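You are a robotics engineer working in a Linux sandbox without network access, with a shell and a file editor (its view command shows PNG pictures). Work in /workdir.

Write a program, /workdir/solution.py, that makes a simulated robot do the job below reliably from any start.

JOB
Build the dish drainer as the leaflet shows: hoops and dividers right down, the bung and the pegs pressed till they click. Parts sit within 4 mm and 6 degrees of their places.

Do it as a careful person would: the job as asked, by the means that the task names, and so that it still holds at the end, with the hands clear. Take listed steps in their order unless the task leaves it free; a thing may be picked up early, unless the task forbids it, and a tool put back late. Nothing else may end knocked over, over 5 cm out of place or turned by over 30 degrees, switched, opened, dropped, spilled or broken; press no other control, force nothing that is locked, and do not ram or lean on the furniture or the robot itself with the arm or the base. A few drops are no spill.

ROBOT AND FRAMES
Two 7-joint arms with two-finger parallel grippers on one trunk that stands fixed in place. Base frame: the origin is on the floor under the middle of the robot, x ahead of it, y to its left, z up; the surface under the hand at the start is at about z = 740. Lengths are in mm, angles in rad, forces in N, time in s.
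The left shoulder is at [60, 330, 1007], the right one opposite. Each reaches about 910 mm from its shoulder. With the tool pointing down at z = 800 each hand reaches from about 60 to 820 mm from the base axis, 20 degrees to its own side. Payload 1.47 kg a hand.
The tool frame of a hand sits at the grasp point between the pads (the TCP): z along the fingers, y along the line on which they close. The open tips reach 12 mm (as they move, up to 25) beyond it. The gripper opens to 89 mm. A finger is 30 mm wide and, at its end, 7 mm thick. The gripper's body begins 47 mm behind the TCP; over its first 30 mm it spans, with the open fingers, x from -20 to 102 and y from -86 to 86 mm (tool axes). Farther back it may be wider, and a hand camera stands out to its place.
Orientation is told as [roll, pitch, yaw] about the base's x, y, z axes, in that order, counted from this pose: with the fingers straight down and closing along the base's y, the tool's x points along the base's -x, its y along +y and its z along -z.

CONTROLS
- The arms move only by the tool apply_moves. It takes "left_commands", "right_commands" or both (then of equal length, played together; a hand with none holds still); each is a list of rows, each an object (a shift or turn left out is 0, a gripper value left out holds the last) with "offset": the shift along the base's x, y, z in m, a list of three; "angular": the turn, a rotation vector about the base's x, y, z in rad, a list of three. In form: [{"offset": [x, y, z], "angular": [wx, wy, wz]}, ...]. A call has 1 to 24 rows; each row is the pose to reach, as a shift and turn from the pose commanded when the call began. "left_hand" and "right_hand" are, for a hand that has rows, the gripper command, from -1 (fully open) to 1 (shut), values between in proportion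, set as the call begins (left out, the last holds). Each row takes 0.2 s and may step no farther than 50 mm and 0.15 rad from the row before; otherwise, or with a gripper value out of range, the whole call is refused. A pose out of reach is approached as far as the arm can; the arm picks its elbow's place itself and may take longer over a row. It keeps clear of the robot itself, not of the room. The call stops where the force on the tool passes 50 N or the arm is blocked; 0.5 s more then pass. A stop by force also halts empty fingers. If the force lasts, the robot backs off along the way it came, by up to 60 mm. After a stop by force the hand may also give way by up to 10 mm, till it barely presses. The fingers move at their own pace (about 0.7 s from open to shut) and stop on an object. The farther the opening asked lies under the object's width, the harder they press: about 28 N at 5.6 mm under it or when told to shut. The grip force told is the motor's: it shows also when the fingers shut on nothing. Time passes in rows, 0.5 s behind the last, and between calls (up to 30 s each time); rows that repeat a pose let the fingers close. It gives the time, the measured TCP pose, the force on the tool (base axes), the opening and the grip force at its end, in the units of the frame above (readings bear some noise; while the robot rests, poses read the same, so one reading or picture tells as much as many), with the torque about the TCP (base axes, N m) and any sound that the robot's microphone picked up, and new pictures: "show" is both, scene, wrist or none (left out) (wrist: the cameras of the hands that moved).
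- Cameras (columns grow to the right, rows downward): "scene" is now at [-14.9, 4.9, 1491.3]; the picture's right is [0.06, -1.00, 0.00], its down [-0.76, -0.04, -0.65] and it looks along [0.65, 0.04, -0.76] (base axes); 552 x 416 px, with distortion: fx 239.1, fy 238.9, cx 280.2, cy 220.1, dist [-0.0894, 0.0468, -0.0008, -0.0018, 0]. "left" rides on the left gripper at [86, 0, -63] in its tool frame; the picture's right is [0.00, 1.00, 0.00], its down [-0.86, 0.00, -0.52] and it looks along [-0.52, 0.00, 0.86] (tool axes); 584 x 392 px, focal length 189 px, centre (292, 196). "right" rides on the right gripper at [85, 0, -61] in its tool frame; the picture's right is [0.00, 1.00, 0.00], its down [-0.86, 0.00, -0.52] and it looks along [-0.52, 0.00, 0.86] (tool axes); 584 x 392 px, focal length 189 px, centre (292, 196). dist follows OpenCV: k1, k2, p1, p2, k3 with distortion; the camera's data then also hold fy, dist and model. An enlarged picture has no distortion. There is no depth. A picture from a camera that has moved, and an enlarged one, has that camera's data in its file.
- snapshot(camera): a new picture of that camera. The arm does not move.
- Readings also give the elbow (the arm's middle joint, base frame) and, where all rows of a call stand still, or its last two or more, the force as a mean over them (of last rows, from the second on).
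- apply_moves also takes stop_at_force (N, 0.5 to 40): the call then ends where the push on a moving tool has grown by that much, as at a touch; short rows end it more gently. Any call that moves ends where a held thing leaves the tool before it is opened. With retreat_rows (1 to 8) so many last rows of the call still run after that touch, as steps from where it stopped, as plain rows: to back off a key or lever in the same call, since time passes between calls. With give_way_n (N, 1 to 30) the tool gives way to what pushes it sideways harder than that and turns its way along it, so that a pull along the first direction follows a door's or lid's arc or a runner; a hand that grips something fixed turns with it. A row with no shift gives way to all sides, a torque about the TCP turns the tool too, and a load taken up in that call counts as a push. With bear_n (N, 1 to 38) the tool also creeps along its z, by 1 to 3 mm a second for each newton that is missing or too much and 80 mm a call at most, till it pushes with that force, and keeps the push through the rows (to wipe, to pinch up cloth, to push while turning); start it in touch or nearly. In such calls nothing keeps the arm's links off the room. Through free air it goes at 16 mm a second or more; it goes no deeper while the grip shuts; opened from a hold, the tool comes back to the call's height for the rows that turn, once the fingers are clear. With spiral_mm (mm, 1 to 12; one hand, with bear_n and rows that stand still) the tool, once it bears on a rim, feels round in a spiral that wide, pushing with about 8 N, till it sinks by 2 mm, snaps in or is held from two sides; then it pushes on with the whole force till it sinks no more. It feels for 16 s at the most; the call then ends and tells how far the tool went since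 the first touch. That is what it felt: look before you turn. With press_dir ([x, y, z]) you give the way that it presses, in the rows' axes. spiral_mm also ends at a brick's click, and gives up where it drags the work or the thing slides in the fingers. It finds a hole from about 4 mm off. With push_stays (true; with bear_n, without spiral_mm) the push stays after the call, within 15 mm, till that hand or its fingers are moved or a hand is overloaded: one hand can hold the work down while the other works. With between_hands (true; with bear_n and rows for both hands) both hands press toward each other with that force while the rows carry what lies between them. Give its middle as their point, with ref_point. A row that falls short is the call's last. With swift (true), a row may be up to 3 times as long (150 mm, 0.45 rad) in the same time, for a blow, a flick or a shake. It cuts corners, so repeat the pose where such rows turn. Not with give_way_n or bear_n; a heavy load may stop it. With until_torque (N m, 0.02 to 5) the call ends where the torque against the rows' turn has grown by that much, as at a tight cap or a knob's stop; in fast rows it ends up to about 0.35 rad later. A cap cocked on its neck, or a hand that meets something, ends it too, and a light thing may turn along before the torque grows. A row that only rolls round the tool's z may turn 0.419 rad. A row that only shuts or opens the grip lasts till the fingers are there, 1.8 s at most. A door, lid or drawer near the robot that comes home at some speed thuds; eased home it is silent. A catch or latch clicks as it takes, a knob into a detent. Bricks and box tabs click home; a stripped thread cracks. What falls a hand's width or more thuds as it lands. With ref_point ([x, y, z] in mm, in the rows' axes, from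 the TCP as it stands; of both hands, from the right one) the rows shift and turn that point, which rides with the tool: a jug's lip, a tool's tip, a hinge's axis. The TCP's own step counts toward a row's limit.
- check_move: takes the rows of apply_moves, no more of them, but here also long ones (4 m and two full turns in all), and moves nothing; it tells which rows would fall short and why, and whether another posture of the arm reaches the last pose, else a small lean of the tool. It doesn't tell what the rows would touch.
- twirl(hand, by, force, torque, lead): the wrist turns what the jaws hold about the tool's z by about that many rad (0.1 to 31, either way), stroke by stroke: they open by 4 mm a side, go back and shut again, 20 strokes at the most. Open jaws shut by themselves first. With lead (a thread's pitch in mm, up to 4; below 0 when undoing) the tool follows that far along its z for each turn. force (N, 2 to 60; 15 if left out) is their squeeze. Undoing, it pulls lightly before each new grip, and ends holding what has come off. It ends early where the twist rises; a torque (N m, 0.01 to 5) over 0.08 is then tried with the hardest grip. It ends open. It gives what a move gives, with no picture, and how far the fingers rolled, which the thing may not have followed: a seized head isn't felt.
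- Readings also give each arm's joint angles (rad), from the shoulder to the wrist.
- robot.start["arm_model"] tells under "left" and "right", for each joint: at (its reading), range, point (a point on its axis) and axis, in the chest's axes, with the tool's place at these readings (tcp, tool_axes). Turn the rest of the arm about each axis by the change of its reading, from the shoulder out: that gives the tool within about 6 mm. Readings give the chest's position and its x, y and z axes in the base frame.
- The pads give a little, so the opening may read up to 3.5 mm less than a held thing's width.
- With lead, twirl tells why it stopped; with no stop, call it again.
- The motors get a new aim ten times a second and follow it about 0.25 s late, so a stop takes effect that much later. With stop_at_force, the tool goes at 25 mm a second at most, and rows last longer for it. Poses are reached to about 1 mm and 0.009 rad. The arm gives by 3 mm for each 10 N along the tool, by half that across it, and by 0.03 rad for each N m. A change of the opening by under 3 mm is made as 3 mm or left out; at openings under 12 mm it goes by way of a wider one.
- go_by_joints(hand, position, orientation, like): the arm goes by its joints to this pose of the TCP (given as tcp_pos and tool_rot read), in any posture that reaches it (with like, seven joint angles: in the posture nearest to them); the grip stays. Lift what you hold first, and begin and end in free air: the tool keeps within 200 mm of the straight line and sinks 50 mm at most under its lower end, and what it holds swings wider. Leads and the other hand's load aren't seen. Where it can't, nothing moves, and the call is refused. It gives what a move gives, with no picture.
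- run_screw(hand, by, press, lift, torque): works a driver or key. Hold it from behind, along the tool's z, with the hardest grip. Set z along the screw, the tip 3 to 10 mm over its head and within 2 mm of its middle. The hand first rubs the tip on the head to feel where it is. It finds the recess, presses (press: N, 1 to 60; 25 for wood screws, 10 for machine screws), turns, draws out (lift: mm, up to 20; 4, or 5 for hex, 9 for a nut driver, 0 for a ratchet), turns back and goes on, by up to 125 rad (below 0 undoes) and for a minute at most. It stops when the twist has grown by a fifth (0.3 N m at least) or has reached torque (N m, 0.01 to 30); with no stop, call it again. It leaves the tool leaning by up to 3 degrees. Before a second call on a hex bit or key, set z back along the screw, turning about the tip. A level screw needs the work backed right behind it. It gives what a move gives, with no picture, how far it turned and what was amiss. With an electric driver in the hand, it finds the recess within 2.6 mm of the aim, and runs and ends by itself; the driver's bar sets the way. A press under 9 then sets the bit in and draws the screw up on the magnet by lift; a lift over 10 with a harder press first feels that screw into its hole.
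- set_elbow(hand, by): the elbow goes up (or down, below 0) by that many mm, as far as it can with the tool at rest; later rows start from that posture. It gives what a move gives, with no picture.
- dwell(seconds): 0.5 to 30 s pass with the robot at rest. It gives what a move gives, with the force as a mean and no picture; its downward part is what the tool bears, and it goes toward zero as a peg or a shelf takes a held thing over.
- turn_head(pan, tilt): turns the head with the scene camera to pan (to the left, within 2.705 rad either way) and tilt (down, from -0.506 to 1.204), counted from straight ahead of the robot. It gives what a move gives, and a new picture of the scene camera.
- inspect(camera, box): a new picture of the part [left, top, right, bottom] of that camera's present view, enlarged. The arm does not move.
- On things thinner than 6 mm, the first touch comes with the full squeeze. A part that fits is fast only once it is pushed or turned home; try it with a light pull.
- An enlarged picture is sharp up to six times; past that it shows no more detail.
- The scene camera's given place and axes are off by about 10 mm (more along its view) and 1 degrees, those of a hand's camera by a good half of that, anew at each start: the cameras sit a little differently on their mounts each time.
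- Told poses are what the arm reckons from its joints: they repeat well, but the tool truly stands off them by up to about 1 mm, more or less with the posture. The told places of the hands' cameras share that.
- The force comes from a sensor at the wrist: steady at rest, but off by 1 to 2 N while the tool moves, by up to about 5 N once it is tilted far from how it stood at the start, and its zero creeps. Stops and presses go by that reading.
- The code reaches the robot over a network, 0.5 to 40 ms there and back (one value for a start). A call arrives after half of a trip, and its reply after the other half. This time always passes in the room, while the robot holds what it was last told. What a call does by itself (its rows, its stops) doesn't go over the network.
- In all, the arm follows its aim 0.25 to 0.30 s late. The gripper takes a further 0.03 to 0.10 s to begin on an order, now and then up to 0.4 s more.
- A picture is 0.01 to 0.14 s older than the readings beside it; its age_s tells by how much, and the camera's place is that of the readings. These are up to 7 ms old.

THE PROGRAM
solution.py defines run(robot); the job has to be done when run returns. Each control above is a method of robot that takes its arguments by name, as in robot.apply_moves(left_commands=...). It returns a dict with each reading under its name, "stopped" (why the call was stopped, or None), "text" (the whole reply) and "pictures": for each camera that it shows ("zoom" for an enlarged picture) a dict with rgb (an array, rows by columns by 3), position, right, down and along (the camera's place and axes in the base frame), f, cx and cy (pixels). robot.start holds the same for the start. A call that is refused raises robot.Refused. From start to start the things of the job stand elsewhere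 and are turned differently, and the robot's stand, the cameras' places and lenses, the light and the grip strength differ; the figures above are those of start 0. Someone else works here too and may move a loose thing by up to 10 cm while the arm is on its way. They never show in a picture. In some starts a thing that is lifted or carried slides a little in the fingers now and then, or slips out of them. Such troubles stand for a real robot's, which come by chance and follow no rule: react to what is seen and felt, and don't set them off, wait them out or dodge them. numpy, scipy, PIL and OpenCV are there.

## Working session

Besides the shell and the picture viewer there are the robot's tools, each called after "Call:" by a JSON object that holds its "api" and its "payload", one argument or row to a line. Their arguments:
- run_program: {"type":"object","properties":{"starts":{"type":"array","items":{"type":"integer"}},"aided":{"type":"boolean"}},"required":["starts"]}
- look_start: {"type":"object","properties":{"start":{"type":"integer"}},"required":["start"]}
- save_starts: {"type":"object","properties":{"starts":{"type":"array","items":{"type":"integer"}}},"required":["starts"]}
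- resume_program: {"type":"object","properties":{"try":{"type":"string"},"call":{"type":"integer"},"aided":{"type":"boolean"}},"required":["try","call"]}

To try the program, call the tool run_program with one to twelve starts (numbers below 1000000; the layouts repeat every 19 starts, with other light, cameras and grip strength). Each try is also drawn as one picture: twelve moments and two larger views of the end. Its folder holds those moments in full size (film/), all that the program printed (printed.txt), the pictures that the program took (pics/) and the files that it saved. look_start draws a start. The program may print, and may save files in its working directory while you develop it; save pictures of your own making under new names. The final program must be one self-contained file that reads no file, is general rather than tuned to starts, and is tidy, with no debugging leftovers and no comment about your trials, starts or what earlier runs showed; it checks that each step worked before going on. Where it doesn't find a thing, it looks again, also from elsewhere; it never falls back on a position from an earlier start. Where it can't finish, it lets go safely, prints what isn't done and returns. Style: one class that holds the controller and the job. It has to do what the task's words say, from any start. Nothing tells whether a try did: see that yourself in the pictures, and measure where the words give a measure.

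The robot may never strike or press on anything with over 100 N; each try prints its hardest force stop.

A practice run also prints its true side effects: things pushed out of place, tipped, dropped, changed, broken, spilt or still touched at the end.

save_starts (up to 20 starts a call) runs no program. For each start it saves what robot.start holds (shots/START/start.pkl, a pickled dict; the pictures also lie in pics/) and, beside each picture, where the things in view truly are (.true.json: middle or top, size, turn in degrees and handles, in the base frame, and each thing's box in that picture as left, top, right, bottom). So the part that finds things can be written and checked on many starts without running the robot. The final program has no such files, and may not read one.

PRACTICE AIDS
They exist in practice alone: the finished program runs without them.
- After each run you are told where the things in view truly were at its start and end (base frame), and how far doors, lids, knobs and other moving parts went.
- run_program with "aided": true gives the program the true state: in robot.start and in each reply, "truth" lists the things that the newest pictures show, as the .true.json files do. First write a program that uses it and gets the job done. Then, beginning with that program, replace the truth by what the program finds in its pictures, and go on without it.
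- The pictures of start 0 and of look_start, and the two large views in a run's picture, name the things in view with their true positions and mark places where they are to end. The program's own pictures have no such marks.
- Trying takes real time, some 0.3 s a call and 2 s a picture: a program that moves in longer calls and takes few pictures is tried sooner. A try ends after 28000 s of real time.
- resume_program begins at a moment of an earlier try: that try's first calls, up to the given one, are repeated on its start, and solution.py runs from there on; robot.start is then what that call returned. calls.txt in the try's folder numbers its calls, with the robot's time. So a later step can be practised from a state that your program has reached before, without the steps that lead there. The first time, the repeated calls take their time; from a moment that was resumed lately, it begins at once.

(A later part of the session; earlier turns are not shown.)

```bash
cd /workdir/dev; cat src/a_geometry.py src/b_vision.py
```

```text
"""Builds the dish drainer in the leaflet's order: bung, hoops, caddy, dividers, pegs.

Parts are found by fitting their outlines to the pictures. Poses are 4 x 4 matrices in mm. A part's frame
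sits in the middle of its foot, z up and x across its flat side; the base's frame sits on its deck.
"""
from itertools import product
from types import SimpleNamespace as Item

import cv2
import numpy as np
from scipy.spatial.transform import Rotation

X, Y, Z = np.eye(3)
SIDE = {"left": 1, "right": -1}
OTHER = {"left": "right", "right": "left"}
TABLE_LEVEL = 740.0
DOWN = np.diag([-1.0, 1.0, -1.0, 1.0])
JAW_BOXES = 8


# ---------------------------------------------------------------- poses

def shift(*offset):
    pose = np.eye(4)
    pose[:3, 3] = np.hstack(offset)
    return pose


def turn(vector):
    pose = np.eye(4)
    pose[:3, :3] = cv2.Rodrigues(np.asarray(vector, float))[0]
    return pose


def turn_between(start, end):
    return Rotation.from_matrix(end[:3, :3] @ start[:3, :3].T).as_rotvec()


def apply(pose, points):
    return points @ pose[:3, :3].T + pose[:3, 3]


def inverse(pose):
    return np.linalg.inv(pose)


def norm(vectors):
    return np.linalg.norm(vectors, axis=-1)


def unit(vectors):
    return vectors / (norm(vectors)[..., None] + 1e-9)


def dot(a, b):
    return (a * b).sum(-1)


def wrap(angle):
    return (angle + np.pi) % (2 * np.pi) - np.pi


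def ramp(value, low, high):
    return np.clip((value - low) / (high - low), 0, 1)


def swing(start, end):
    """The shortest turn, as a vector, that takes one direction to another."""
    axis = np.cross(start, end)
    return unit(axis) * np.arctan2(norm(axis), start @ end)


def frame_of(y_axis, z_axis):
    pose = np.eye(4)
    pose[:3, :3] = np.c_[np.cross(y_axis, z_axis), y_axis, z_axis]
    return pose


def upright(pose, position):
    """A level pose at a position, with the heading of the given one."""
    return shift(position) @ turn(Z * np.arctan2(pose[1, 0], pose[0, 0]))


def slant(pose):
    """How far a tool leans from pointing straight down."""
    return np.arccos(np.clip(-pose[2, 2], -1, 1))


def tool_pose(position, heading, tilt=0.0):
    """Fingers down and leaning toward the heading by tilt; the camera is on the heading's side."""
    return shift(position) @ turn(Z * (heading + np.pi)) @ DOWN @ turn(Y * tilt)


def alike(pose, other, distance):
    return norm((pose - other)[:3, 3]) < distance and norm(turn_between(pose, other)) < 0.25


def among(item, items):
    return any(item is other for other in items)


def without(items, *left_out):
    return [item for item in items if not among(item, left_out)]


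# ---------------------------------------------------------------- shapes

def ring(radius, height=0.0):
    angles = np.linspace(0, 2 * np.pi, 24, endpoint=False)
    return np.c_[radius * np.cos(angles), radius * np.sin(angles), np.full(24, height)]


def lathe(*profile):
    return np.concatenate([ring(radius, height) for radius, height in profile])


def box(x, y, z):
    """Low and high corner; a single number is a half width."""
    return np.array([span if np.ndim(span) else (-span, span) for span in (x, y, z)], float).T


def corners(bounds):
    return np.array(list(product(*bounds.T)))


def skin(boxes, step=7.0):
    """Points on the faces of boxes."""
    points = []
    for low, high in boxes:
        axes = [np.linspace(a, b, int((b - a) / step) + 2) for a, b in zip(low, high)]
        grid = np.stack(np.meshgrid(*axes), -1).reshape(-1, 3)
        points.append(grid[((grid == low) | (grid == high)).any(1)])
    return np.concatenate(points)


def hoop_solids():
    bend = [apply(shift(0, 20, 67.3) @ turn(X * angle), ring(5.9) + 25 * Y) for angle in np.linspace(0, np.pi / 2, 5)]
    half = [lathe((3.5, 0), (5.9, 4)) + 45 * Y] + bend
    rings = half + [points * (1, -1, 1) for points in half[::-1]]
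    return [np.r_[a, b] for a, b in zip(rings, rings[1:])]


def shape(colour, solids, boxes, marks=(), **more):
    """Convex solids give the outline, marks are dark openings, boxes stand in for the bulk."""
    bulk = np.array(boxes)
    middle = (bulk[:, 0].min(0) + bulk[:, 1].max(0)) / 2
    return Item(colour=colour, solids=solids, marks=list(marks), boxes=bulk, skin=skin(bulk), middle=middle, **more)


HOOP_PLACES = [(-118 + 34 * k, 42) for k in range(5)]
PEG_PLACES = [(-118 + 64 * k, -70) for k in range(4)]
DRAIN_PLACE = (122, -70)
BASE_HEIGHT = 22.0
BOARD_HEIGHT = 12.0

SHAPES = {
    "base": shape(
        "dark",
        [ring(6.25) + (x, y + side, 0) for x, y in HOOP_PLACES for side in (-45, 45)]
        + [lathe((4.15, 0), (4.15, 12)) + (x, y, 0) for x, y in PEG_PLACES] + [ring(9.15) + (*DRAIN_PLACE, 0)],
        [box(150, 110, (-BASE_HEIGHT, 0)), box((67, 133), (-16, 100), (0, 13))]
        + [box(x, 110, (0, 7)) for x in ((-150, -146), (146, 150))]
        + [box(150, y, (0, 7)) for y in ((-110, -106), (106, 110))]
        + [box(3, 3, (0, 11)) + (x, y, 0) for x, y in PEG_PLACES]),
    "bung": shape(
        "dark", [lathe((8, 0), (9, 1.5), (9, 10)), lathe((15, 10), (15, 14)), lathe((8, 14), (8, 28), (6, 30))],
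        [box(14, 14, (0, 14)), box(8, 8, (14, 30))], round=True, height=30),
    "hoop": shape(
        "teal", hoop_solids(),
        [box(6, (-51, -39), (0, 78)), box(6, (39, 51), (0, 78)), box(6, 46, (78, 98))], round=False, height=98),
    "caddy": shape(
        "dark", [corners(box(27.2, 52.1, (0, 80)))], [box(27.2, 52.1, (0, 80))],
        marks=[corners(box(24.7, 49.6, (80, 80)))], round=False, height=80),
    "divider": shape(
        "orange", [np.r_[corners(box(2, 23.5, (0, 76))), corners(box(2, 13, (76, 96)))]],
        [box(2, 23.5, (0, 84)), box(2, 18, (84, 96))], round=False, height=96),
    "peg": shape(
        "yellow", [lathe((9.7, 0), (9.7, 11.3), (7.4, 20.8)), lathe((7.4, 20.8), (7.4, 97.5), (4, 103))],
        [box(9.5, 9.5, (0, 18)), box(7.4, 7.4, (18, 103))], round=True, height=103),
    "rack": shape(None, [], [box(22, (-58, -32), (0, 24)), box(22, (32, 58), (0, 24))]),
    "holder": shape(None, [], [box(7, 29, (0, 16))]),
    "leaflet": shape(None, [], [box((0, 4), 230, (0, 290))]),
    "board": shape(None, [], [box(165, 420, (0, BOARD_HEIGHT))]),
    "table": shape(None, [], [box((-400, 370), 600, (-10, 0))]),
    "walls": shape(None, [], [box((-400, 370), (600, 620), (0, 400)), box((370, 390), 600, (0, 400))]),
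}


def thing(kind, pose, stray=False):
    """A stray part is one that has left the place where the kit had it."""
    return Item(kind=kind, shape=SHAPES[kind], pose=pose, stray=stray)


def middle_of(part):
    return apply(part.pose, part.shape.middle)


def foot_level(part):
    return apply(part.pose, np.concatenate(part.shape.solids))[:, 2].min()


def bulk_of(things):
    return np.concatenate([apply(each.pose, each.shape.skin) for each in things])


# ---------------------------------------------------------------- arm and gripper

def shoulder(hand):
    return np.array([60.0, 330.0 * SIDE[hand], 1007.0])


def joint_angles(hand, poses):
    """Elbow-up joint angles for tool poses, and by how much (rad) each stays within comfortable limits."""
    poses = np.reshape(poses, (-1, 4, 4))
    tool_x, tool_z = poses[:, :3, 0], poses[:, :3, 2]
    flange = poses[:, :3, 3] - 247 * tool_z - shoulder(hand)
    upper, fore = np.hypot(52.5, 293), np.hypot(77.5, 342.5)
    crank = -unit(flange - dot(flange, tool_z)[:, None] * tool_z)
    for _ in range(20):
        wrist = flange + 76 * crank
        out = unit(wrist * (1, 1, 0))
        bend = np.arccos(np.clip((dot(wrist, wrist) - upper ** 2 - fore ** 2) / (2 * upper * fore), -1, 1))
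        lean = np.arctan2(dot(wrist, out), wrist[:, 2]) - np.arctan2(fore * np.sin(bend), upper + fore * np.cos(bend))
        q2, q4 = lean - 0.1773, bend + 0.3998
        forearm = out * np.sin(q2 + q4)[:, None] + Z * np.cos(q2 + q4)[:, None]
        change = -unit(forearm - dot(forearm, tool_z)[:, None] * tool_z) - crank
        crank = unit(crank + 0.7 * change)
    across = np.cross(Z, out)
    q1 = np.arctan2(out[:, 1], out[:, 0])
    q5 = np.arctan2(dot(tool_z, across), dot(tool_z, np.cross(across, forearm)))
    q6 = np.arccos(np.clip(dot(forearm, tool_z), -1, 1))
    q7 = np.arctan2(-dot(tool_x, np.cross(tool_z, crank)), -dot(tool_x, crank))
    side = -SIDE[hand]
    angles = np.c_[side * q1, q2, 0 * q1, q4, side * q5, q6, side * q7]
    ease = np.min([q4 - 0.72, 2.95 - q4, 2.0 - abs(q5), q6 - 0.25, 2.85 - abs(q7)], axis=0)
    return angles, np.where(norm(change) < 0.01, ease, -1.0)


def finger_reach(gap):
    """How far the fingertips stand out beyond the tool point."""
    return np.sqrt(55 ** 2 - (gap / 2 - 9) ** 2) - 30.5


def gripper_boxes(gap):
    """Boxes round the jaws, in pairs from the fingertips up, and after them those of the body and the camera."""
    tip, half = finger_reach(gap), gap / 2
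    sided = [(15, (half, half + 6.5), (tip - 17, tip)),
             (15, (half, half + 11.5), (tip - 38, tip - 17)),
             (17, (half, half + 20), (tip - 50, tip - 38)),
             (18, (max(half - 15, 0), max(half + 38, 50)), (-62, tip - 50))]
    boxes = [box(x, sorted(side * np.array(y)), z) for x, y, z in sided for side in (-1, 1)]
    return np.array(boxes + [box(28, 52, (-75, -47)), box(40, 52, (-250, -75)), box((-62, -38), 22, (-150, -65)),
                             box((70, 110), 20, (-90, -47)), box((28, 90), 10, (-105, -75))])


def clearance(pose, boxes, points):
    """The least distance from boxes at a pose to any of the points."""
    local = apply(inverse(pose), points)
    local = local[((local > boxes[:, 0].min(0) - 40) & (local < boxes[:, 1].max(0) + 40)).all(1)][:, None]
    outside = np.maximum(np.maximum(boxes[:, 0] - local, local - boxes[:, 1]), 0)
    return norm(outside).min(initial=40.0)


def room_among(things, points):
    """How near points come to any of the things, taken a little wider than they are."""
    return min(clearance(each.pose, each.shape.boxes + box(2.5, 2.5, 0), points) for each in things)


def lowest(pose, boxes):
    up = pose[2, :3]
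    return pose[2, 3] + np.minimum(boxes[:, 0] * up, boxes[:, 1] * up).sum(1).min()


def glide(hand, start, end):
    """Poses one row apart on a straight line, eased at both ends, turning the way the wrist can."""
    def split(pose):
        lean = swing(-Z, pose[:3, 2])
        camera = turn(-lean)[:3, :3] @ pose[:3, 0]
        out = pose[:3, 3] - 247 * pose[:3, 2] - shoulder(hand)
        bearing = np.arctan2(out[1], out[0])
        return np.r_[pose[:3, 3], lean, bearing + wrap(np.arctan2(camera[1], camera[0]) - bearing)]

    a, b = split(start), split(end)
    change = b - a
    rows = int(max(norm(change[:3]) / 42, (norm(change[3:6]) + abs(change[6])) / 0.125)) + 1
    speed = np.convolve(np.ones(rows), np.ones(3 if rows > 1 else 1))
    states = a + np.outer(np.cumsum(speed) / speed.sum(), change)
    return [shift(state[:3]) @ turn(state[3:6]) @ tool_pose(0 * Z, state[6]) for state in states]


# ---------------------------------------------------------------- pictures

def project(view, points):
    local = apply(inverse(view.pose), points)
    return view.f * local[..., :2] / np.maximum(local[..., 2:], 1.0) + view.centre


def depths(view, points):
    return (points - view.pose[:3, 3]) @ view.pose[:3, 2]


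def onto_level(view, pixels, height):
    """Where the rays through pixels meet a level plane."""
    rays = np.c_[(pixels - view.centre) / view.f, np.ones(len(pixels))] @ view.pose[:3, :3].T
    return view.pose[:3, 3] + rays * ((height - view.pose[2, 3]) / np.minimum(rays[:, 2:], -1e-3))


def sample(image, pixels):
    pixels = (pixels - 0.5).astype(np.float32)
    return cv2.remap(image, pixels[..., 0], pixels[..., 1], cv2.INTER_LINEAR, borderMode=cv2.BORDER_REPLICATE)


def in_picture(view, pixels):
    return ((pixels > 3) & (pixels < np.array(view.image.shape[1::-1]) - 3)).all(-1)


def stitch(pictures):
    """Joins enlarged pictures of one camera, given from left to right, into one."""
    f = min(picture["f"] for picture in pictures)
    centres = np.array([(picture["cx"], picture["cy"]) for picture in pictures])
    scales = np.array([[f / picture["f"]] for picture in pictures])
    lows = -centres * scales
    highs = lows + scales * [picture["rgb"].shape[1::-1] for picture in pictures]
    centre = -np.array([lows[0, 0], lows[:, 1].max()])
    size = int(highs[-1, 0] + centre[0]), int(highs[:, 1].min() + centre[1])
    rgb = np.zeros((size[1], size[0], 3), np.uint8)
    for picture, low, (scale,) in zip(pictures, lows + centre, scales):
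        placing = np.c_[scale * np.eye(2), low + (scale - 1) / 2]
        left = max(int(low[0]), 0)
        rgb[:, left:] = cv2.warpAffine(picture["rgb"], placing, size, borderMode=cv2.BORDER_REPLICATE)[:, left:]
    return dict(pictures[0], rgb=rgb, f=f, cx=centre[0], cy=centre[1])


def white_of(rgb):
    """The colour of the bright surfaces in a picture."""
    pixels = cv2.blur(rgb, (3, 3))[::3, ::3].reshape(-1, 3).astype(float)
    brightness = pixels.mean(1)
    low, high = np.percentile(brightness, (85, 97))
    return np.median(pixels[(brightness >= low) & (brightness <= high)], 0)


def likeness(colour, rgb, lenient=False):
    """From 0 to 1, how much white-balanced pixels look like a part of that colour; if lenient, even a pale one.

    Ratios of the channels hold in the shade, their differences under glare.
    """
    red, green, blue = np.moveaxis(rgb, -1, 0)

    def ratio(a, b):
        return np.log((a + 0.02) / (b + 0.02))

    if colour == "teal":
        return ramp(ratio(np.minimum(green, blue), red), 0.05, 0.45)
    if colour == "orange":
        shaded = ramp(ratio(red, green), 0.1 if lenient else 0.4, 0.62)
        return np.maximum(shaded, ramp(red - 2 * green + blue, 0.08, 0.2))
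    if colour == "yellow":
        shaded = ramp(ratio(green, blue), 0.35 if lenient else 0.5, 0.9)
        return np.maximum(shaded, ramp(green - blue, 0.17, 0.3)) * ramp(ratio(green, red), -0.6, -0.45)
    return ramp(-rgb.mean(-1), -0.62, -0.42) * ramp(-abs(ratio(red, blue) + 0.08), -0.42, -0.28)


def outline(view, solids, spacing):
    """Points on the common outline of convex solids, and the outward normals there in the picture."""
    points, normals, sides = [], [], []
    for solid in solids:
        pixels = project(view, solid)
        order = cv2.convexHull(pixels.astype(np.float32), returnPoints=False)[:, 0]
        following = np.roll(order, -1)
        edges = pixels[following] - pixels[order]
        outward = unit(edges[:, ::-1] * (1, -1))
        lengths = np.r_[0, np.cumsum(norm(edges))]
        along = np.linspace(0, lengths[-1], int(lengths[-1] / spacing) + 4, endpoint=False) + 1e-6
        edge = np.clip(np.searchsorted(lengths, along + lengths[-1] / len(along) / 2) - 1, 0, len(order) - 1)
        share = (along + lengths[-1] / len(along) / 2 - lengths[edge]) / (np.diff(lengths)[edge] + 1e-9)
        points.append(solid[order[edge]] + share[:, None] * (solid[following[edge]] - solid[order[edge]]))
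< truncated lines 377-380 >
...ect(view, points) + 0.3 * normals, np.ones(len(points))] @ np.concatenate(sides).T
    firsts = np.cumsum([0] + [len(each) for each in sides[:-1]])
    bare = (np.maximum.reduceat(beyond, firsts, axis=1) > 0).all(1)
    return points[bare], normals[bare]


def hidden(view, points, colour, others):
    """Which points are covered by other things, or lie in front of one of their own colour."""
    covered = np.zeros(len(points), bool)
    for other in others + view.robot:
        into = inverse(other.pose)
        eye = apply(into, view.pose[:3, 3])
        rays = (apply(into, points) - eye)[:, None] + 1e-9
        margin = 0.0 if other.kind == "base" else 0.8
        low = (other.shape.boxes[:, 0] - margin - eye) / rays
        high = (other.shape.boxes[:, 1] + margin - eye) / rays
        enter, leave = np.minimum(low, high).max(-1), np.maximum(low, high).min(-1)
        same_colour = other.shape.colour == colour and other.kind != "base"
        covered |= ((enter < leave) & (enter > 0) & (enter < (np.inf if same_colour else 0.998))).any(1)
    return covered


def sight(view, part, others, reach):
    """Looks for the part's edges within reach (mm) of where its pose puts them."""
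    colour = part.shape.colour
    pixels_per_mm = view.f / norm(middle_of(part) - view.pose[:3, 3])
    spacing = max(2.5, 2.0 * pixels_per_mm)
    seen = Item(view=view, part=part, total=1, shown=0,
                local=np.zeros((0, 3)), normals=np.zeros((0, 2)), edges=np.zeros((0, 2)))
    solids = [apply(part.pose, solid) for solid in part.shape.solids]
    solids = [solid for solid in solids if depths(view, solid).min() > 20]
    if not solids:
        return seen
    points, normals = outline(view, solids, spacing)
    if part.shape.marks and apply(inverse(part.pose), view.pose[:3, 3])[2] > part.shape.height + 10:
        # The edge of an opening counts only where it can't be mistaken for the outline.
        inner, inward = outline(view, [apply(part.pose, mark) for mark in part.shape.marks], spacing)
        apart = norm(project(view, inner)[:, None] - project(view, points)).min(1) > 7 * pixels_per_mm
        points, normals = np.r_[points, inner[apart]], np.r_[normals, inward[apart]]
    pixels = project(view, points)
    shown = in_picture(view, pixels) & ~hidden(view, points, colour, without(others, part))
    seen.total, seen.shown = len(points), int(shown.sum())
    if not seen.shown:
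        return seen
    points, normals, pixels = points[shown], normals[shown], pixels[shown]
    span = max(1.5, reach * pixels_per_mm)
    steps = np.arange(-int(2 * span) - 7, int(2 * span) + 8) / 2
    spots = pixels[:, None] + normals[:, None] * steps[:, None]
    strips = sample(view.image, spots)
    inner, outer = strips[:, :-6], strips[:, 6:]
    if colour == "dark":
        contrast = np.log((outer.mean(-1) + 0.1) / (inner.mean(-1) + 0.1)) / 0.6 * (inner.mean(-1) < 0.75)
    else:
        contrast = likeness(colour, inner, True) - likeness(colour, outer, True)
    if part.kind in ("bung", "caddy"):
        # A step with a further one behind it is only a rim, and the caddy's wall may be lighter than a shadow.
        behind = sample(view.image, spots[:, 6:] + normals[:, None] * 3.0 * pixels_per_mm)
        outermost = contrast * ramp((outer - behind).mean(-1), -0.3, -0.12)
        contrast = np.maximum(outermost, -0.7 * contrast * (part.kind == "caddy"))
    slope = norm(strips[:, 4:-2] - strips[:, 2:-4]) ** 2
    steps = steps[3:-3]
    merit = (contrast > 0.3) * np.minimum(contrast, 1) * slope ** 0.25 * np.exp(-(steps / span) ** 2)
    best = merit[:, 4:-4].argmax(1) + 4
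    rows = np.arange(len(best))
    around = best[:, None] + np.arange(-3, 4)
    weights = slope[rows[:, None], around] + 1e-9
    offsets = dot(weights, steps[around]) / weights.sum(1)
    found = merit[rows, best] > 0
    seen.local = apply(inverse(part.pose), points[found])
    seen.normals, seen.edges = normals[found], (pixels + normals * offsets[:, None])[found]
    return seen


def misfit(seen):
    """Per edge: its distance from the outline (mm), that distance's noise and gradient, and the outline point."""
    points = apply(seen.part.pose, seen.local)
    local = apply(inverse(seen.view.pose), points)
    mm_per_pixel = local[:, 2] / seen.view.f
    error = dot(project(seen.view, points) - seen.edges, seen.normals) * mm_per_pixel
    gradient = np.c_[seen.normals, -dot(seen.normals, local[:, :2]) / local[:, 2]] @ seen.view.pose[:3, :3].T
    return error, np.hypot(0.15, 0.3 * mm_per_pixel), gradient, points


def agreeing(seen):
    """How many edges lie on the outline."""
    error, noise = misfit(seen)[:2]
    return int((abs(error) < 0.3 + 2.5 * noise).sum())


def freedom(members, frame, sigma):
    """Lets things or views move together in a frame (None: each in its own), held back by sigma (mm, rad)."""
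    return Item(members=members, frame=frame, sigma=np.array(sigma, float), moved=np.zeros(6))


def adjust(sightings, freedoms, slack):
    """Moves what is free so that the outlines meet the edges; errors beyond slack (mm) count less."""
    hold = np.concatenate([each.sigma for each in freedoms]) ** -2.0
    for _ in range(3):
        matrix = np.diag(hold)
        pull = -hold * np.concatenate([each.moved for each in freedoms])
        for seen in sightings:
            error, noise, gradient, points = misfit(seen)
            levers = np.zeros((len(error), len(freedoms), 6))
            for (k, free), (member, sign) in product(enumerate(freedoms), ((seen.part, 1), (seen.view, -1))):
                if among(member, free.members):
                    frame = member.pose if free.frame is None else free.frame
                    along = gradient @ frame[:3, :3]
                    levers[:, k] = sign * np.c_[along, np.cross(apply(inverse(frame), points), along)]
            levers = levers.reshape(len(error), len(hold))
            weight = 1 / (4 * noise ** 2) / (1 + (error / (slack + noise)) ** 2)
            # Blur makes a whole outline look a little too wide or too narrow; that share is left out.
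            swell = np.clip(weight @ error / (weight.sum() + 16), -noise, noise)
            matrix += levers.T @ (levers * weight[:, None])
            pull -= levers.T @ ((error - swell) * weight)
        for free, step in zip(freedoms, np.linalg.solve(matrix, pull).reshape(-1, 6)):
            free.moved += step
            motion = shift(step[:3]) @ turn(step[3:])
            for member in free.members:
                frame = member.pose if free.frame is None else free.frame
                member.pose = frame @ motion @ inverse(frame) @ member.pose


def fit(views, parts, freedoms, others, reach=8.0):
    """Fits the parts to the views, from coarse to fine, and returns the last sightings."""
    while True:
        sightings = [sight(view, part, parts + without(others, *parts), reach) for view in views for part in parts]
        adjust(sightings, freedoms, reach / 5)
        if reach < 1.0:
            return sightings
        reach *= 0.62


def best_fit(views, parts, freedoms, others, nudges, reach=6.0):
    """Fits anew from each nudge of the first part, and keeps the best fit; the first nudge is preferred."""
    members = [member for free in freedoms for member in free.members]
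    start, trials = [member.pose for member in members], []
    for nudge in nudges:
        for member, pose in zip(members, start):
            member.pose = nudge @ pose if member is parts[0] else pose
        for free in freedoms:
            free.moved = np.zeros(6)
        sightings = fit(views, parts, freedoms, others, reach)
        own = [seen for seen in sightings if seen.part is parts[0]]
        merit = sum(agreeing(seen) - 0.6 * seen.shown for seen in own) + 4 * (not trials)
        trials.append((merit, sightings, [member.pose for member in members]))
    _, sightings, poses = max(trials, key=lambda trial: trial[0])
    for member, pose in zip(members, poses):
        member.pose = pose
    return sightings


def support(sightings, part, view=None):
    """The share of the part's uncovered outline that the pictures bear out; less if little of it shows."""
    own = [seen for seen in sightings if seen.part is part and (view is None or seen.view is view)]
    return sum(map(agreeing, own)) / max(sum(seen.shown for seen in own), 0.15 * max(seen.total for seen in own), 1)


def colour_map(view, kind, known):
    """How much each pixel looks like that kind of thing; one half where a look-alike or the robot is known to be."""
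    colour = SHAPES[kind].colour
    if kind == "base":
        grey = view.image.mean(-1) + 0.1
        size = int(30 * view.f / (view.pose[2, 3] - TABLE_LEVEL)) | 1
        result = ramp(cv2.morphologyEx(grey, cv2.MORPH_CLOSE, np.ones((size, size))) / grey, 1.15, 1.5)
    else:
        result = likeness(colour, view.image)
    result = np.ascontiguousarray(result, np.float32)
    for other in [each for each in known if each.shape.colour == colour or each.kind == "leaflet"] + view.robot:
        for solid in other.shape.solids or [corners(bounds) for bounds in other.shape.boxes]:
            points = apply(other.pose, solid)
            if depths(view, points).min() > 10:
                hull = cv2.convexHull(project(view, points).astype(np.int32))
                cv2.fillConvexPoly(result, hull, 0.5)
                cv2.polylines(result, [hull], True, 0.5, int(np.clip(4 * view.f / depths(view, points).mean(), 3, 15)))
    return result


def patches(view, colours, level, least):
    """Where the patches of a colour map that are wider than least (mm) would lie on a level, the largest first."""
    scale = view.f / (view.pose[2, 3] - level)
    solid = cv2.medianBlur((colours > 0.55).astype(np.uint8), 5)
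    solid = cv2.morphologyEx(solid, cv2.MORPH_OPEN, np.ones((int(least * scale) + 1,) * 2))
    _, _, stats, centres = cv2.connectedComponentsWithStats(solid)
    areas = stats[1:, cv2.CC_STAT_AREA] / scale ** 2
    return onto_level(view, centres[1:], level)[np.argsort(-areas)[:(areas > 16 * least).sum()]]


def likely_poses(views, maps, form, centre, count=6):
    """Unlike poses near centre at which a shape lies on its colour in all views, found by trial and refinement."""
    chance = np.random.default_rng(0)
    pairs = np.concatenate([chance.choice(solid, (int(np.ptp(solid, axis=0).max() * 2), 2)) for solid in form.solids])
    pairs = chance.choice(pairs, 60)
    core = pairs[:, 0] + chance.uniform(0, 1, (60, 1)) * (pairs[:, 1] - pairs[:, 0]) - form.middle
    distances = []
    for view, colours in zip(views, maps):
        shown, possible = (cv2.distanceTransform((colours < level).astype(np.uint8), cv2.DIST_L2, 3)
                           * norm(centre - view.pose[:3, 3]) / view.f for level in (0.6, 0.4))
        distances.append(np.sqrt(1 + np.minimum(shown, possible + 1.5 + shown / 20)).astype(np.float32))

    def costs_of(places, turns):
        points = places[:, None] + core @ Rotation.from_rotvec(turns).as_matrix().transpose(0, 2, 1)
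        costs = np.maximum(TABLE_LEVEL - points[..., 2].min(1), 0) / 10
        for view, distance in zip(views, distances):
            pixels = project(view, points)
            offsets = (pixels - pixels.mean(1)[:, None]) * depths(view, places)[:, None, None] / view.f
            # Seen edge on, a shape would fit anywhere on its colour; the more it covers, the better.
            cover = abs(np.linalg.det(offsets.transpose(0, 2, 1) @ offsets / len(core))) ** 0.125
            costs += sample(distance, pixels).mean(1) - 0.1 * cover
        return costs

    places = centre + chance.uniform(-1, 1, (2500, 3)) * (60, 60, 30)
    turns = Rotation.random(2500, chance).as_rotvec()
    costs = costs_of(places, turns)
    for step in np.geomspace(16, 0.4, 110):
        new_places = places + chance.normal(0, step, places.shape)
        nudges = Rotation.from_rotvec(chance.normal(0, step / norm(core).max(), turns.shape))
        new_turns = (nudges * Rotation.from_rotvec(turns)).as_rotvec()
        new_costs = costs_of(new_places, new_turns)
        better = new_costs < costs
        places[better], turns[better], costs[better] = new_places[better], new_turns[better], new_costs[better]
        kept = np.argsort(costs)[:int(0.97 * len(costs))]
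        places, turns, costs = places[kept], turns[kept], costs[kept]
    poses = []
    for place, vector in zip(places, turns):
        pose = shift(place) @ turn(vector) @ shift(-form.middle)
        axes = [2] if form.round else [0, 2]
        if not any(norm(apply(other, form.middle) - place) < 6 and abs(dot(other.T, pose.T)[axes]).min() > 0.97
                   for other in poses):
            poses.append(pose)
    return poses[:count]


def search(view, maps, group, attitudes, centre, span, step=2.0):
    """Slides the outline of a group of things, in each attitude, over a level square round centre.

    The group's poses count from its middle. Returns the best score and pose for each attitude.
    """
    traces = []
    for attitude in attitudes:
        marks = []
        for each in group:
            pose = shift(centre) @ attitude @ each.pose
            points, normals = outline(view, [apply(pose, solid) for solid in each.shape.solids], 2 * step * view.f
                                      / norm(centre - view.pose[:3, 3]))
            scale = view.f / norm(points - view.pose[:3, 3])[:, None]
            pair = [onto_level(view, project(view, points) + mm * scale * normals, centre[2]) for mm in (-2.0, 3.5)]
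            marks.append([np.rint((side - centre)[:, :2] / step).astype(int) for side in pair])
        traces.append(marks)
    slide = int(span / step)
    extent = min(max(abs(side).max() for marks in traces for pair in marks for side in pair), 250)
    line = np.arange(-extent - slide, extent + slide + 1) * step
    pixels = project(view, centre + line[:, None, None] * X + line[None, :, None] * Y)
    windows = {}
    for kind, image in maps.items():
        patch = np.where(in_picture(view, pixels), sample(image, pixels), 0.5).astype(np.float32)
        patch = cv2.GaussianBlur(patch, (0, 0), 0.7)
        windows[kind] = np.lib.stride_tricks.sliding_window_view(patch, (2 * slide + 1,) * 2)
    results = []
    for attitude, marks in zip(attitudes, traces):
        scores = 0
        for each, pair in zip(group, marks):
            inside, outside = (windows[each.kind][tuple(np.clip(side + extent, 0, 2 * extent).T)].sum(0)
                               for side in pair)
            scores = scores + (inside - outside) / sum(len(pair[0]) for pair in marks)
        peaks = (scores == cv2.dilate(scores, np.ones((11, 11)))) & (scores > max(0.15, 0.5 * scores.max()))
        results += [(scores[i, j], shift(centre + np.array([i - slide, j - slide, 0]) * step) @ attitude)
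                    for i, j in np.argwhere(peaks)]
    return sorted(results, key=lambda result: -result[0])
```

```bash
cd /workdir/dev; sed -n 1,440p src/c_job.py
```

```text
# ---------------------------------------------------------------- the job

def pinch(point, width, along=None, across=None, spread=0.0, aside=0.0):
    """A place to take a part by: the pads close across it, or else any way round the line along it.

    spread: how far to either side of the point they find a hold on that line; aside: how far off their middle it is.
    """
    return Item(point=np.array(point, float), width=width, along=along, across=across, spread=spread, aside=aside)


def rod(point, width, along=Z, across=None):
    return pinch(point, width, along, across, 15.0)


def handling(top, depth, floor, lift, engaged, entry, hover, clicks=False):
    """How an upright part is handled, in mm.

    top: its pinch; depth: that pinch's place along the fingers; floor: the height that they must stay above.
    lift: the rise that frees the part from its stand. engaged, entry, hover: heights over its seat at which
    it is safely in, at which it is just clear, and from which the seat can be seen.
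    """
    return Item(pinch=top, width=top.width, depth=depth, floor=floor, lift=lift, engaged=engaged, entry=entry,
                hover=hover, clicks=clicks)


HANDLING = {
    "bung": handling(pinch(24 * Z, 16, Z), 12, 15.5, 36, 8.3, 13, 44, clicks=True),
    "hoop": handling(pinch(92.3 * Z, 11.8, Y), 12, 60, 40, 6, 19, 36),
    "caddy": handling(pinch(66 * Z, 54.4, across=X), 10, 40, 45, 6, 16, 26),
    "divider": handling(pinch(88 * Z, 4, across=X), 16, 79, 36, 30, 79, 88),
    "peg": handling(pinch(88 * Z, 14.8, Z), 6, 50, 52, 7.5, 15, 40, clicks=True),
}
# Where a part can be taken when it lies anyhow.
PINCHES = {
    "bung": [pinch(12 * Z, 30, Z, aside=aside) for aside in (0, -9, 9)],
    "hoop": [rod((0, y, z), 11.8) for y in (-45, 45) for z in (22, 36, 52)] + [rod(92.3 * Z, 11.8, Y)],
    "caddy": [pinch((0, y, z), 54.4, across=X) for y, z in ((0, 10), (0, 70), (-42, 30), (42, 30))]
    + [pinch((x, 0, 40), 80, across=Z) for x in (-20, 20)],
    "divider": [rod(z * Z, 47, across=Y) for z in (20, 38, 56)]
    + [pinch((0, y, z), 4, across=X) for y, z in ((0, 4), (0, 92), (-20, 25), (20, 25), (-20, 60), (20, 60))],
    "peg": [rod(z * Z, 14.8) for z in (38, 50, 62, 88)] + [pinch(5 * Z, 19.4, Z)],
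}
# What points up when a part rests on a table, the most useful way first.
RESTS = {"bung": [Z, unit(X + 0.65 * Z), unit(X - 0.5 * Z)], "hoop": [X], "caddy": [Z, Y, X], "divider": [X],
         "peg": [Z, X]}
TILTS = np.radians([0, 8, 15, -15, 22, 30, -30, 37, 44, -44])
STEEPEST = np.radians(50)
ATTITUDES = np.array([turn(vector) for vector in Rotation.random(2000, np.random.default_rng(0)).as_rotvec()])
CAMERA_MOUNT = shift(86, 0, -63) @ turn(-Y * 0.544) @ turn(Z * np.pi / 2)
WORK_MIDDLE = np.array([630.0, 40.0, 770.0])
SETBACKS = 16
STILL = {"offset": [0.0, 0.0, 0.0]}


def seats():
    """The places to fill, in the leaflet's order; those of the dividers count from the caddy."""
    places = [("bung", shift(DRAIN_PLACE, -10))] + [("hoop", shift(place, -16)) for place in HOOP_PLACES]
    places += [("caddy", shift(100, 42, 0))] + [("divider", shift(0, y, 4) @ turn(Z * np.pi / 2)) for y in (-17, 17)]
    places += [("peg", shift(place, 0)) for place in PEG_PLACES]
    return [Item(kind=kind, local=local, part=None) for kind, local in places]


def grasp_pose(kind, tilt):
    """The tool in the part's frame, closing across the part and leaning about the closing line."""
    way = HANDLING[kind]
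    room = (way.pinch.point[2] - way.floor - 15 * abs(np.sin(tilt))) / np.cos(tilt)
    return tool_pose(way.pinch.point, np.pi / 2, tilt) @ shift(-Z * max(way.depth, finger_reach(way.width) - room))


def approaches(part, hold):
    """Attitudes of the tool, in the part's frame, in which it can come down on a pinch."""
    down = -part.pose[2, :3]
    if hold.across is None:
        level = unit(np.cross(hold.along, down + 1e-3 * X))
        closings = [apply(turn(hold.along * roll), level) for roll in np.arange(-5, 6) * 0.28]
    else:
        closings = [hold.across]
    attitudes = [frame_of(closing, unit(down - closing * (closing @ down))) @ turn(Y * tilt)
                 for closing in closings if abs(closing @ down) < np.sin(STEEPEST)
                 for tilt in np.radians([0, -14, 14, -28, 28, -38, 38, -46, 46])]
    return [attitude for attitude in attitudes if slant(part.pose @ attitude) < STEEPEST]


def grasp_at(hold, attitude, overlap):
    """The tool in the part's frame, so deep that the pads reach overlap (mm) beyond a pinch."""
    askew = abs(attitude[:3, 2] @ hold.along) if hold.spread else 0.0
    bite = (overlap - hold.spread * askew) / max(np.sqrt(1 - askew ** 2), 0.7)
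    return shift(hold.point) @ attitude @ shift(hold.aside, 0, bite - finger_reach(hold.width))


def reach_costs(hand, poses, rise, margin=0.0):
    """How hard it is for the arm to come down on each of the tool poses from rise above; infinite if it can't."""
    low, low_ease = joint_angles(hand, poses)
    high, high_ease = joint_angles(hand, [shift(Z * rise) @ pose for pose in poses])
    costs = 30 * np.maximum(0, 1.1 - np.minimum(low[:, 3], high[:, 3])) + 4 * np.maximum(0, abs(low[:, 6]) - 2)
    return np.where(np.minimum(low_ease, high_ease) < margin, np.inf, costs)


def end_costs(hand, poses, rise, gap, points, floor, strict=True):
    """The reach costs, and those of coming close to any of the points or below a floor."""
    costs = reach_costs(hand, poses, rise, 0.0 if strict else -0.12)
    boxes = gripper_boxes(gap)
    points = points[norm(points[:, :2] - poses[0][:2, 3]) < 330]
    for k in np.flatnonzero(np.isfinite(costs)):
        room = min(clearance(shift(Z * rise * share) @ poses[k], boxes, points) for share in (0, 0.4, 1))
        free = lowest(poses[k], boxes) > floor and (room > 2 or not strict)
        costs[k] += 60 / max(room, 0.1) if free else np.inf
    return costs


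def like_turns(kind):
    """Turns about its own axis that leave a part as it is."""
    count = 24 if SHAPES[kind].round else 2
    return [turn(Z * 2 * np.pi * k / count) for k in range(count)]


def nearest_seating(seat, part):
    """The seat's pose, turned about its axis as near to the part's own turn as its shape allows."""
    local = inverse(seat) @ part.pose
    angle = np.arctan2(local[1, 0] - local[0, 1], local[0, 0] + local[1, 1])
    return seat @ turn(Z * (angle if part.shape.round else np.pi * np.round(angle / np.pi)))


def mishaps(kind):
    """Shifts and turns by which a part may stand off its seat, after the one that leaves it in place."""
    ways = [shift(Z * height) for height in range(0, int(HANDLING[kind].entry), 6)][:5]
    if kind == "caddy":
        on_rim = [shift(0, y, 6.5) @ turn(X * 0.125) for y in (3, 12)] + [shift(5, 0, 6.5) @ turn(-Y * 0.24)]
        ways += on_rim + [turn(Z * np.pi) @ way @ turn(Z * np.pi) for way in on_rim]
    return ways


def squared_up(hold, in_hand):
    """A part's pose in the hand once the pads have closed on a pinch and drawn it into line."""
    point = apply(in_hand, hold.point)
    axis = in_hand[:3, :3] @ (hold.along if hold.across is None else hold.across)
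    change = swing(axis, unit(axis * (1, 0, 1)) if hold.across is None else Y * np.sign(axis[1]))
    return shift(point * (1, 0, 1)) @ turn(change) @ shift(-point) @ in_hand


def resting_freedom(part):
    """A stray part has been seen from all sides; one in its stand may lean a little, any other rest on an edge."""
    if part.stray:
        return freedom([part], shift(middle_of(part)), (2, 2, 0.6, 0.015, 0.015, 0.05))
    if part.kind in ("hoop", "divider", "peg"):
        return freedom([part], part.pose, (8, 8, 0.4, 0.008, 0.04 if part.kind == "hoop" else 0.015, 0.1))
    return freedom([part], shift(middle_of(part)), (8, 8, 3, 0.05, 0.05, 0.2))


def stand_under(part):
    """The stand that an upright hoop or divider comes in, as a list of one or none."""
    pose = upright(part.pose, part.pose[:3, 3])
    return [thing(stand, pose) for kind, stand in (("hoop", "rack"), ("divider", "holder")) if kind == part.kind]


def within_reach(hand, pose):
    """The pose, drawn in toward the shoulder as far as the arm needs."""
    inward = unit((shoulder(hand) - pose[:3, 3]) * (1, 1, 0))
    options = [shift(inward * distance) @ pose for distance in range(0, 300, 6)]
    return options[int(np.argmax(joint_angles(hand, options)[1] > 0))]


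def raised(hand, pose, level):
    return pose if pose[2, 3] > level - 1 else within_reach(hand, shift(Z * (level - pose[2, 3])) @ pose)


def aloft(hand, pose):
    return raised(hand, pose, TABLE_LEVEL + 250)


def parking_pose(hand):
    return tool_pose((220, 385 * SIDE[hand], 1110), 0.0)


class DrainerJob:
    """Moves the arms, keeps track of the kit and builds the drainer. A step that fails raises RuntimeError."""

    def __init__(self, robot):
        self.robot = robot
        self.reading = robot.start
        self.cameras = dict(robot.start["pictures"])
        self.mounts = {"left": CAMERA_MOUNT, "right": CAMERA_MOUNT, "scene": np.eye(4)}
        self.tints = {}
        self.base = None
        self.seats = seats()
        self.loose = []
        self.fixtures = []
        self.ground = []
        self.last_seen = {}
        self.failed_grasps = []
        self.held = None
        self.clicked = False
        self.calibrated = False

    # ------------------------------------------------------------ state

    def tool(self, hand):
        pose = shift(self.reading[f"{hand}_tcp_pos"])
        pose[:3, :3] = Rotation.from_euler("xyz", self.reading[f"{hand}_tool_rot"]).as_matrix()
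        return pose @ DOWN

    def gap(self, hand):
        return self.reading[f"{hand}_finger_gap"]

    def force(self, hand):
        return np.array(self.reading[f"{hand}_wrist_force"])

    def fitted(self, *kinds):
        return [seat.part for seat in self.seats if seat.part and (seat.kind in kinds or not kinds)]

    def open_seats(self, kind):
        return [seat for seat in self.seats if seat.kind == kind and not seat.part]

    def seat_pose(self, seat):
        carrier = self.fitted("caddy")[0] if seat.kind == "divider" else self.base
        return carrier.pose @ seat.local

    def things(self):
        return [self.base] + self.fitted() + self.loose + self.fixtures

    def missing(self, kind):
        at_hand = self.loose + ([self.held.part] if self.held else [])
        return len(self.open_seats(kind)) - sum(part.kind == kind for part in at_hand)

    def forget(self, part):
        self.loose = without(self.loose, part)
        self.last_seen[part.kind] = middle_of(part)

    def board_level(self):
        return self.base.pose[2, 3] - BASE_HEIGHT

    def free_spot(self, *left_out):
        """A place on the bare table between the robot and the board."""
        spots = [apply(self.ground[0].pose, np.array([-270.0, y, 0.0])) for y in range(-300, 301, 30)]
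        points = bulk_of(without(self.things(), *left_out))
        return min(spots, key=lambda spot: abs(spot[1]) + 20 * max(0, 95 - norm(points - spot).min()))

    # ------------------------------------------------------------ motion

    def command(self, hand, rows, **options):
        self.reading = self.robot.apply_moves(**{f"{hand}_commands": rows}, **options)
        self.clicked |= "snap" in str(self.reading.get("heard"))
        held = self.held
        if held and held.hand == hand:
            held.part.pose = self.tool(hand) @ held.in_hand
            if self.gap(hand) < max(held.pinch.width - 3.4, 0.6):
                self.note_slip()
                raise RuntimeError(f"the {held.part.kind} slipped")
        return self.reading["stopped"]

    def note_slip(self):
        """A part that has slipped is gone, or else hangs in the fingers by a thinner place and must be laid down."""
        held, self.held = self.held, None
        self.command(held.hand, [STILL] * 3)
        if self.gap(held.hand) < 1.5:
            self.forget(held.part)
        else:
            held.pinch, held.seat = pinch(held.pinch.point, self.gap(held.hand)), None
            self.held = held

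    def follow(self, hand, poses, **options):
        """Sends the tool through poses, counted from where it truly is. Returns why it stopped, if it did."""
        for first in range(0, len(poses), 24):
            start = self.tool(hand)
            rows = [{"offset": ((pose[:3, 3] - start[:3, 3]) / 1000).tolist(),
                     "angular": turn_between(start, pose).tolist()} for pose in poses[first:first + 24]]
            stopped = self.command(hand, rows, **options)
            if stopped:
                return stopped
        return None

    def move(self, hand, pose):
        """A short straight move through free air."""
        stopped = self.follow(hand, glide(hand, self.tool(hand), pose))
        if stopped:
            raise RuntimeError(f"the {hand} hand was stopped: {stopped}")

    def feel(self, hand, pose, force, pace=5.0):
        """A slow straight move, by pace (mm) a row, that ends at a touch. Returns the way left."""
        start = self.tool(hand)
        change, swivel = pose[:3, 3] - start[:3, 3], turn_between(start, pose)
        rows = min(int(norm(change) / pace) + 1, 24)
        self.follow(hand, [shift(start[:3, 3] + change * share) @ turn(swivel * share) @ shift(-start[:3, 3]) @ start
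                           for share in np.arange(1, rows + 1) / rows], stop_at_force=force)
        return norm(pose[:3, 3] - self.tool(hand)[:3, 3])

    def fingers(self, hand, gap):
        if abs(self.gap(hand) - gap) > 2:
            self.command(hand, [STILL], **{f"{hand}_hand": float(np.clip(1 - 2 * gap / 89, -1, 1))})

    def route(self, hand, end):
        """Rows that rise as far as needed, cross over and come down at the end pose."""
        start, points = self.tool(hand), bulk_of(self.things()) if self.base else np.zeros((0, 3))
        bodies = [(np.eye(4), gripper_boxes(self.gap(hand)))]
        if self.held and self.held.hand == hand:
            bodies.append((self.held.in_hand, self.held.part.shape.boxes))

        def room(poses):
            return min(min(clearance(pose @ local, boxes, points), lowest(pose @ local, boxes) - TABLE_LEVEL - 12)
                       for pose in poses for local, boxes in bodies)

        near_ends = min(4.0, room([start, end]) - 1)
        for level in min(start[2, 3], end[2, 3]) + np.arange(0, 300, 15):
            high = [raised(hand, pose, level) for pose in (start, end)]
            across = glide(hand, *high)
            up = [] if high[0] is start else glide(hand, start, high[0]) + high[:1]
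            down = [] if high[1] is end else high[1:] + glide(hand, high[1], end)
            if room(high + across) >= 18 and room([start] + up + down) >= near_ends:
                return up + across + down
        raise RuntimeError(f"the {hand} hand has no free way")

    def travel(self, hand, end):
        start = self.tool(hand)
        if norm(end[:3, 3] - start[:3, 3]) > 3 or norm(turn_between(start, end)) > 0.03:
            stopped = self.follow(hand, self.route(hand, end) + [end, end])
            if stopped:
                raise RuntimeError(f"the {hand} hand was stopped: {stopped}")

    def parked(self, hand):
        return norm(self.tool(hand)[:3, 3] - parking_pose(hand)[:3, 3]) < 10

    def swing_over(self, hand, end):
        """Takes an empty hand high over a pose by its joints, into the elbow-up posture that the plans count on."""
        self.travel(hand, aloft(hand, self.tool(hand)))
        pose = aloft(hand, end)
        try:
            self.reading = self.robot.go_by_joints(
                hand=hand, position=pose[:3, 3].tolist(), like=joint_angles(hand, pose)[0][0].tolist(),
                orientation=Rotation.from_matrix((pose @ DOWN)[:3, :3]).as_euler("xyz").tolist())
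        except self.robot.Refused:
            self.travel(hand, pose)

    def approach(self, hand, end):
        """Brings an empty hand to a pose over the kit, with the other one out of the way."""
        self.park(*(other for other in SIDE if other != hand))
        if self.parked(hand) or abs(self.reading[f"{hand}_joint angles"][2]) > 1.0:
            self.swing_over(hand, end)
        self.travel(hand, end)

    def park(self, *hands):
        for hand in hands:
            if self.parked(hand):
                continue
            if self.held and self.held.hand == hand:
                attitude = shift(-self.tool(hand)[:3, 3]) @ self.tool(hand)
                self.travel(hand, shift(parking_pose(hand)[:3, 3]) @ attitude)
            else:
                self.swing_over(hand, parking_pose(hand))

    # ------------------------------------------------------------ looking

    def camera_pose(self, camera, picture):
        if camera in SIDE:
            return self.tool(camera) @ self.mounts[camera]
        pose = shift(picture["position"])
        pose[:3, :3] = Rotation.from_matrix(np.c_[picture["right"], picture["down"], picture["along"]]).as_matrix()
        return pose @ self.mounts[camera]

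    def view_of(self, camera, picture):
        white = white_of(picture["rgb"])
        tint = self.tints.setdefault(camera, white / white.mean())
        robot = []
        for hand in SIDE:
            tool, elbow = self.tool(hand), np.array(self.reading[f"{hand}_elbow"])
            forearm = apply(tool, -247 * Z) - elbow
            boxes = gripper_boxes(self.gap(hand))
            gripper = Item(colour="dark", solids=[], boxes=boxes[:JAW_BOXES] if hand == camera else boxes)
            arm = Item(colour=None, solids=[], boxes=box(50, 50, (0, norm(forearm)))[None])
            robot += [Item(kind="robot", pose=tool, shape=gripper),
                      Item(kind="robot", pose=shift(elbow) @ turn(swing(Z, forearm)), shape=arm)]
        return Item(camera=camera, pose=self.camera_pose(camera, picture), f=picture["f"], robot=robot,
                    centre=np.array([picture["cx"], picture["cy"]]),
                    image=(picture["rgb"] / (tint * white.mean())).astype(np.float32))

    def pixels_of(self, camera, points):
        """Where points lie in a camera's whole picture, and that picture's size."""
        whole = self.cameras[camera]
        frame = Item(pose=self.camera_pose(camera, whole), f=whole["f"], centre=np.array([whole["cx"], whole["cy"]]))
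        return project(frame, points), np.array(whole["rgb"].shape[1::-1])

    def enlarge(self, camera, middle, half, size):
        half = np.minimum(half, size / 2)
        middle = np.clip(middle, half, size - half)
        bounds = np.rint(np.r_[middle - half, middle + half]).astype(int).tolist()
        return self.robot.inspect(camera=camera, box=bounds)["pictures"]["zoom"]

    def look(self, camera, points, margin=15.0):
        """An enlarged view that just holds the points, with a margin (mm)."""
        pixels, size = self.pixels_of(camera, (points[:, None] + margin * np.r_[np.eye(3), -np.eye(3)]).reshape(-1, 3))
        low, high = np.clip(pixels.min(0), 0, size), np.clip(pixels.max(0), 0, size)
        half = size * max(((high - low) / size).max(), 1 / 6) / 2
        return self.view_of(camera, self.enlarge(camera, (low + high) / 2, half, size))

    def look_from(self, hand, place, heading, tilt, points):
        """A hand camera's view of points; the heading counts from the way that the arm reaches out."""
        out = place - shoulder(hand)
        self.approach(hand, within_reach(hand, tool_pose(place, np.arctan2(out[1], out[0]) + heading, tilt)))
        return self.look(hand, points, 10.0)

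    def overview(self):
        """The whole work area with the arms out of the way, joined from three enlarged pictures."""
        self.park(*SIDE)
        middle, size = self.pixels_of("scene", WORK_MIDDLE)
        half = self.cameras["scene"]["f"] * 0.26 * size / size[1]
        tiles = [self.enlarge("scene", middle + (k * 1.2 * half[0], 0), half, size) for k in (-1, 0, 1)]
        return self.view_of("scene", stitch(tiles))

    def wide_views(self, overview):
        """The overview, and after it, for as long as more are asked for, each hand's view from high up."""
        yield overview
        for hand in SIDE:
            middle = WORK_MIDDLE + 130 * SIDE[hand] * Y
            yield self.look_from(hand, middle + (-110, 0, 260), 0.0, 0.3, middle + corners(box(170, 300, 1)))

    # ------------------------------------------------------------ the base

    def base_points(self):
        return apply(self.base.pose, corners(box(130, 95, (0, 12))))

    def base_freedom(self, play):
        return freedom([self.base] + self.fitted(), self.base.pose, (play, play, 0.2, 0.001, 0.001, play / 120))

    def base_marks(self):
        """What sits tight on the base and so tells its place."""
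        return [self.base] + self.fitted("bung", "peg")

    def search_base(self, view, centres, span, turns):
        """Sets the base, with all that is on it, where the view shows it best."""
        riders = [self.base] + self.fitted()
        group = [thing(each.kind, inverse(self.base.pose) @ each.pose) for each in riders]
        maps = {each.kind: colour_map(view, each.kind, []) for each in group}
        attitude = shift(-self.base.pose[:3, 3]) @ self.base.pose
        attitudes = [turn(Z * angle) @ attitude for angle in turns]
        found = [result for centre in centres for result in search(view, maps, group, attitudes, centre, span, 3.0)[:1]]
        _, pose = max(found, key=lambda result: result[0], default=(0, self.base.pose))
        for rider, each in zip(riders, group):
            rider.pose = pose @ each.pose

    def base_in_place(self, view, reach=5.0, least=40):
        """Corrects the base's pose by a little; false, and no change, unless enough edges bear it out."""
```

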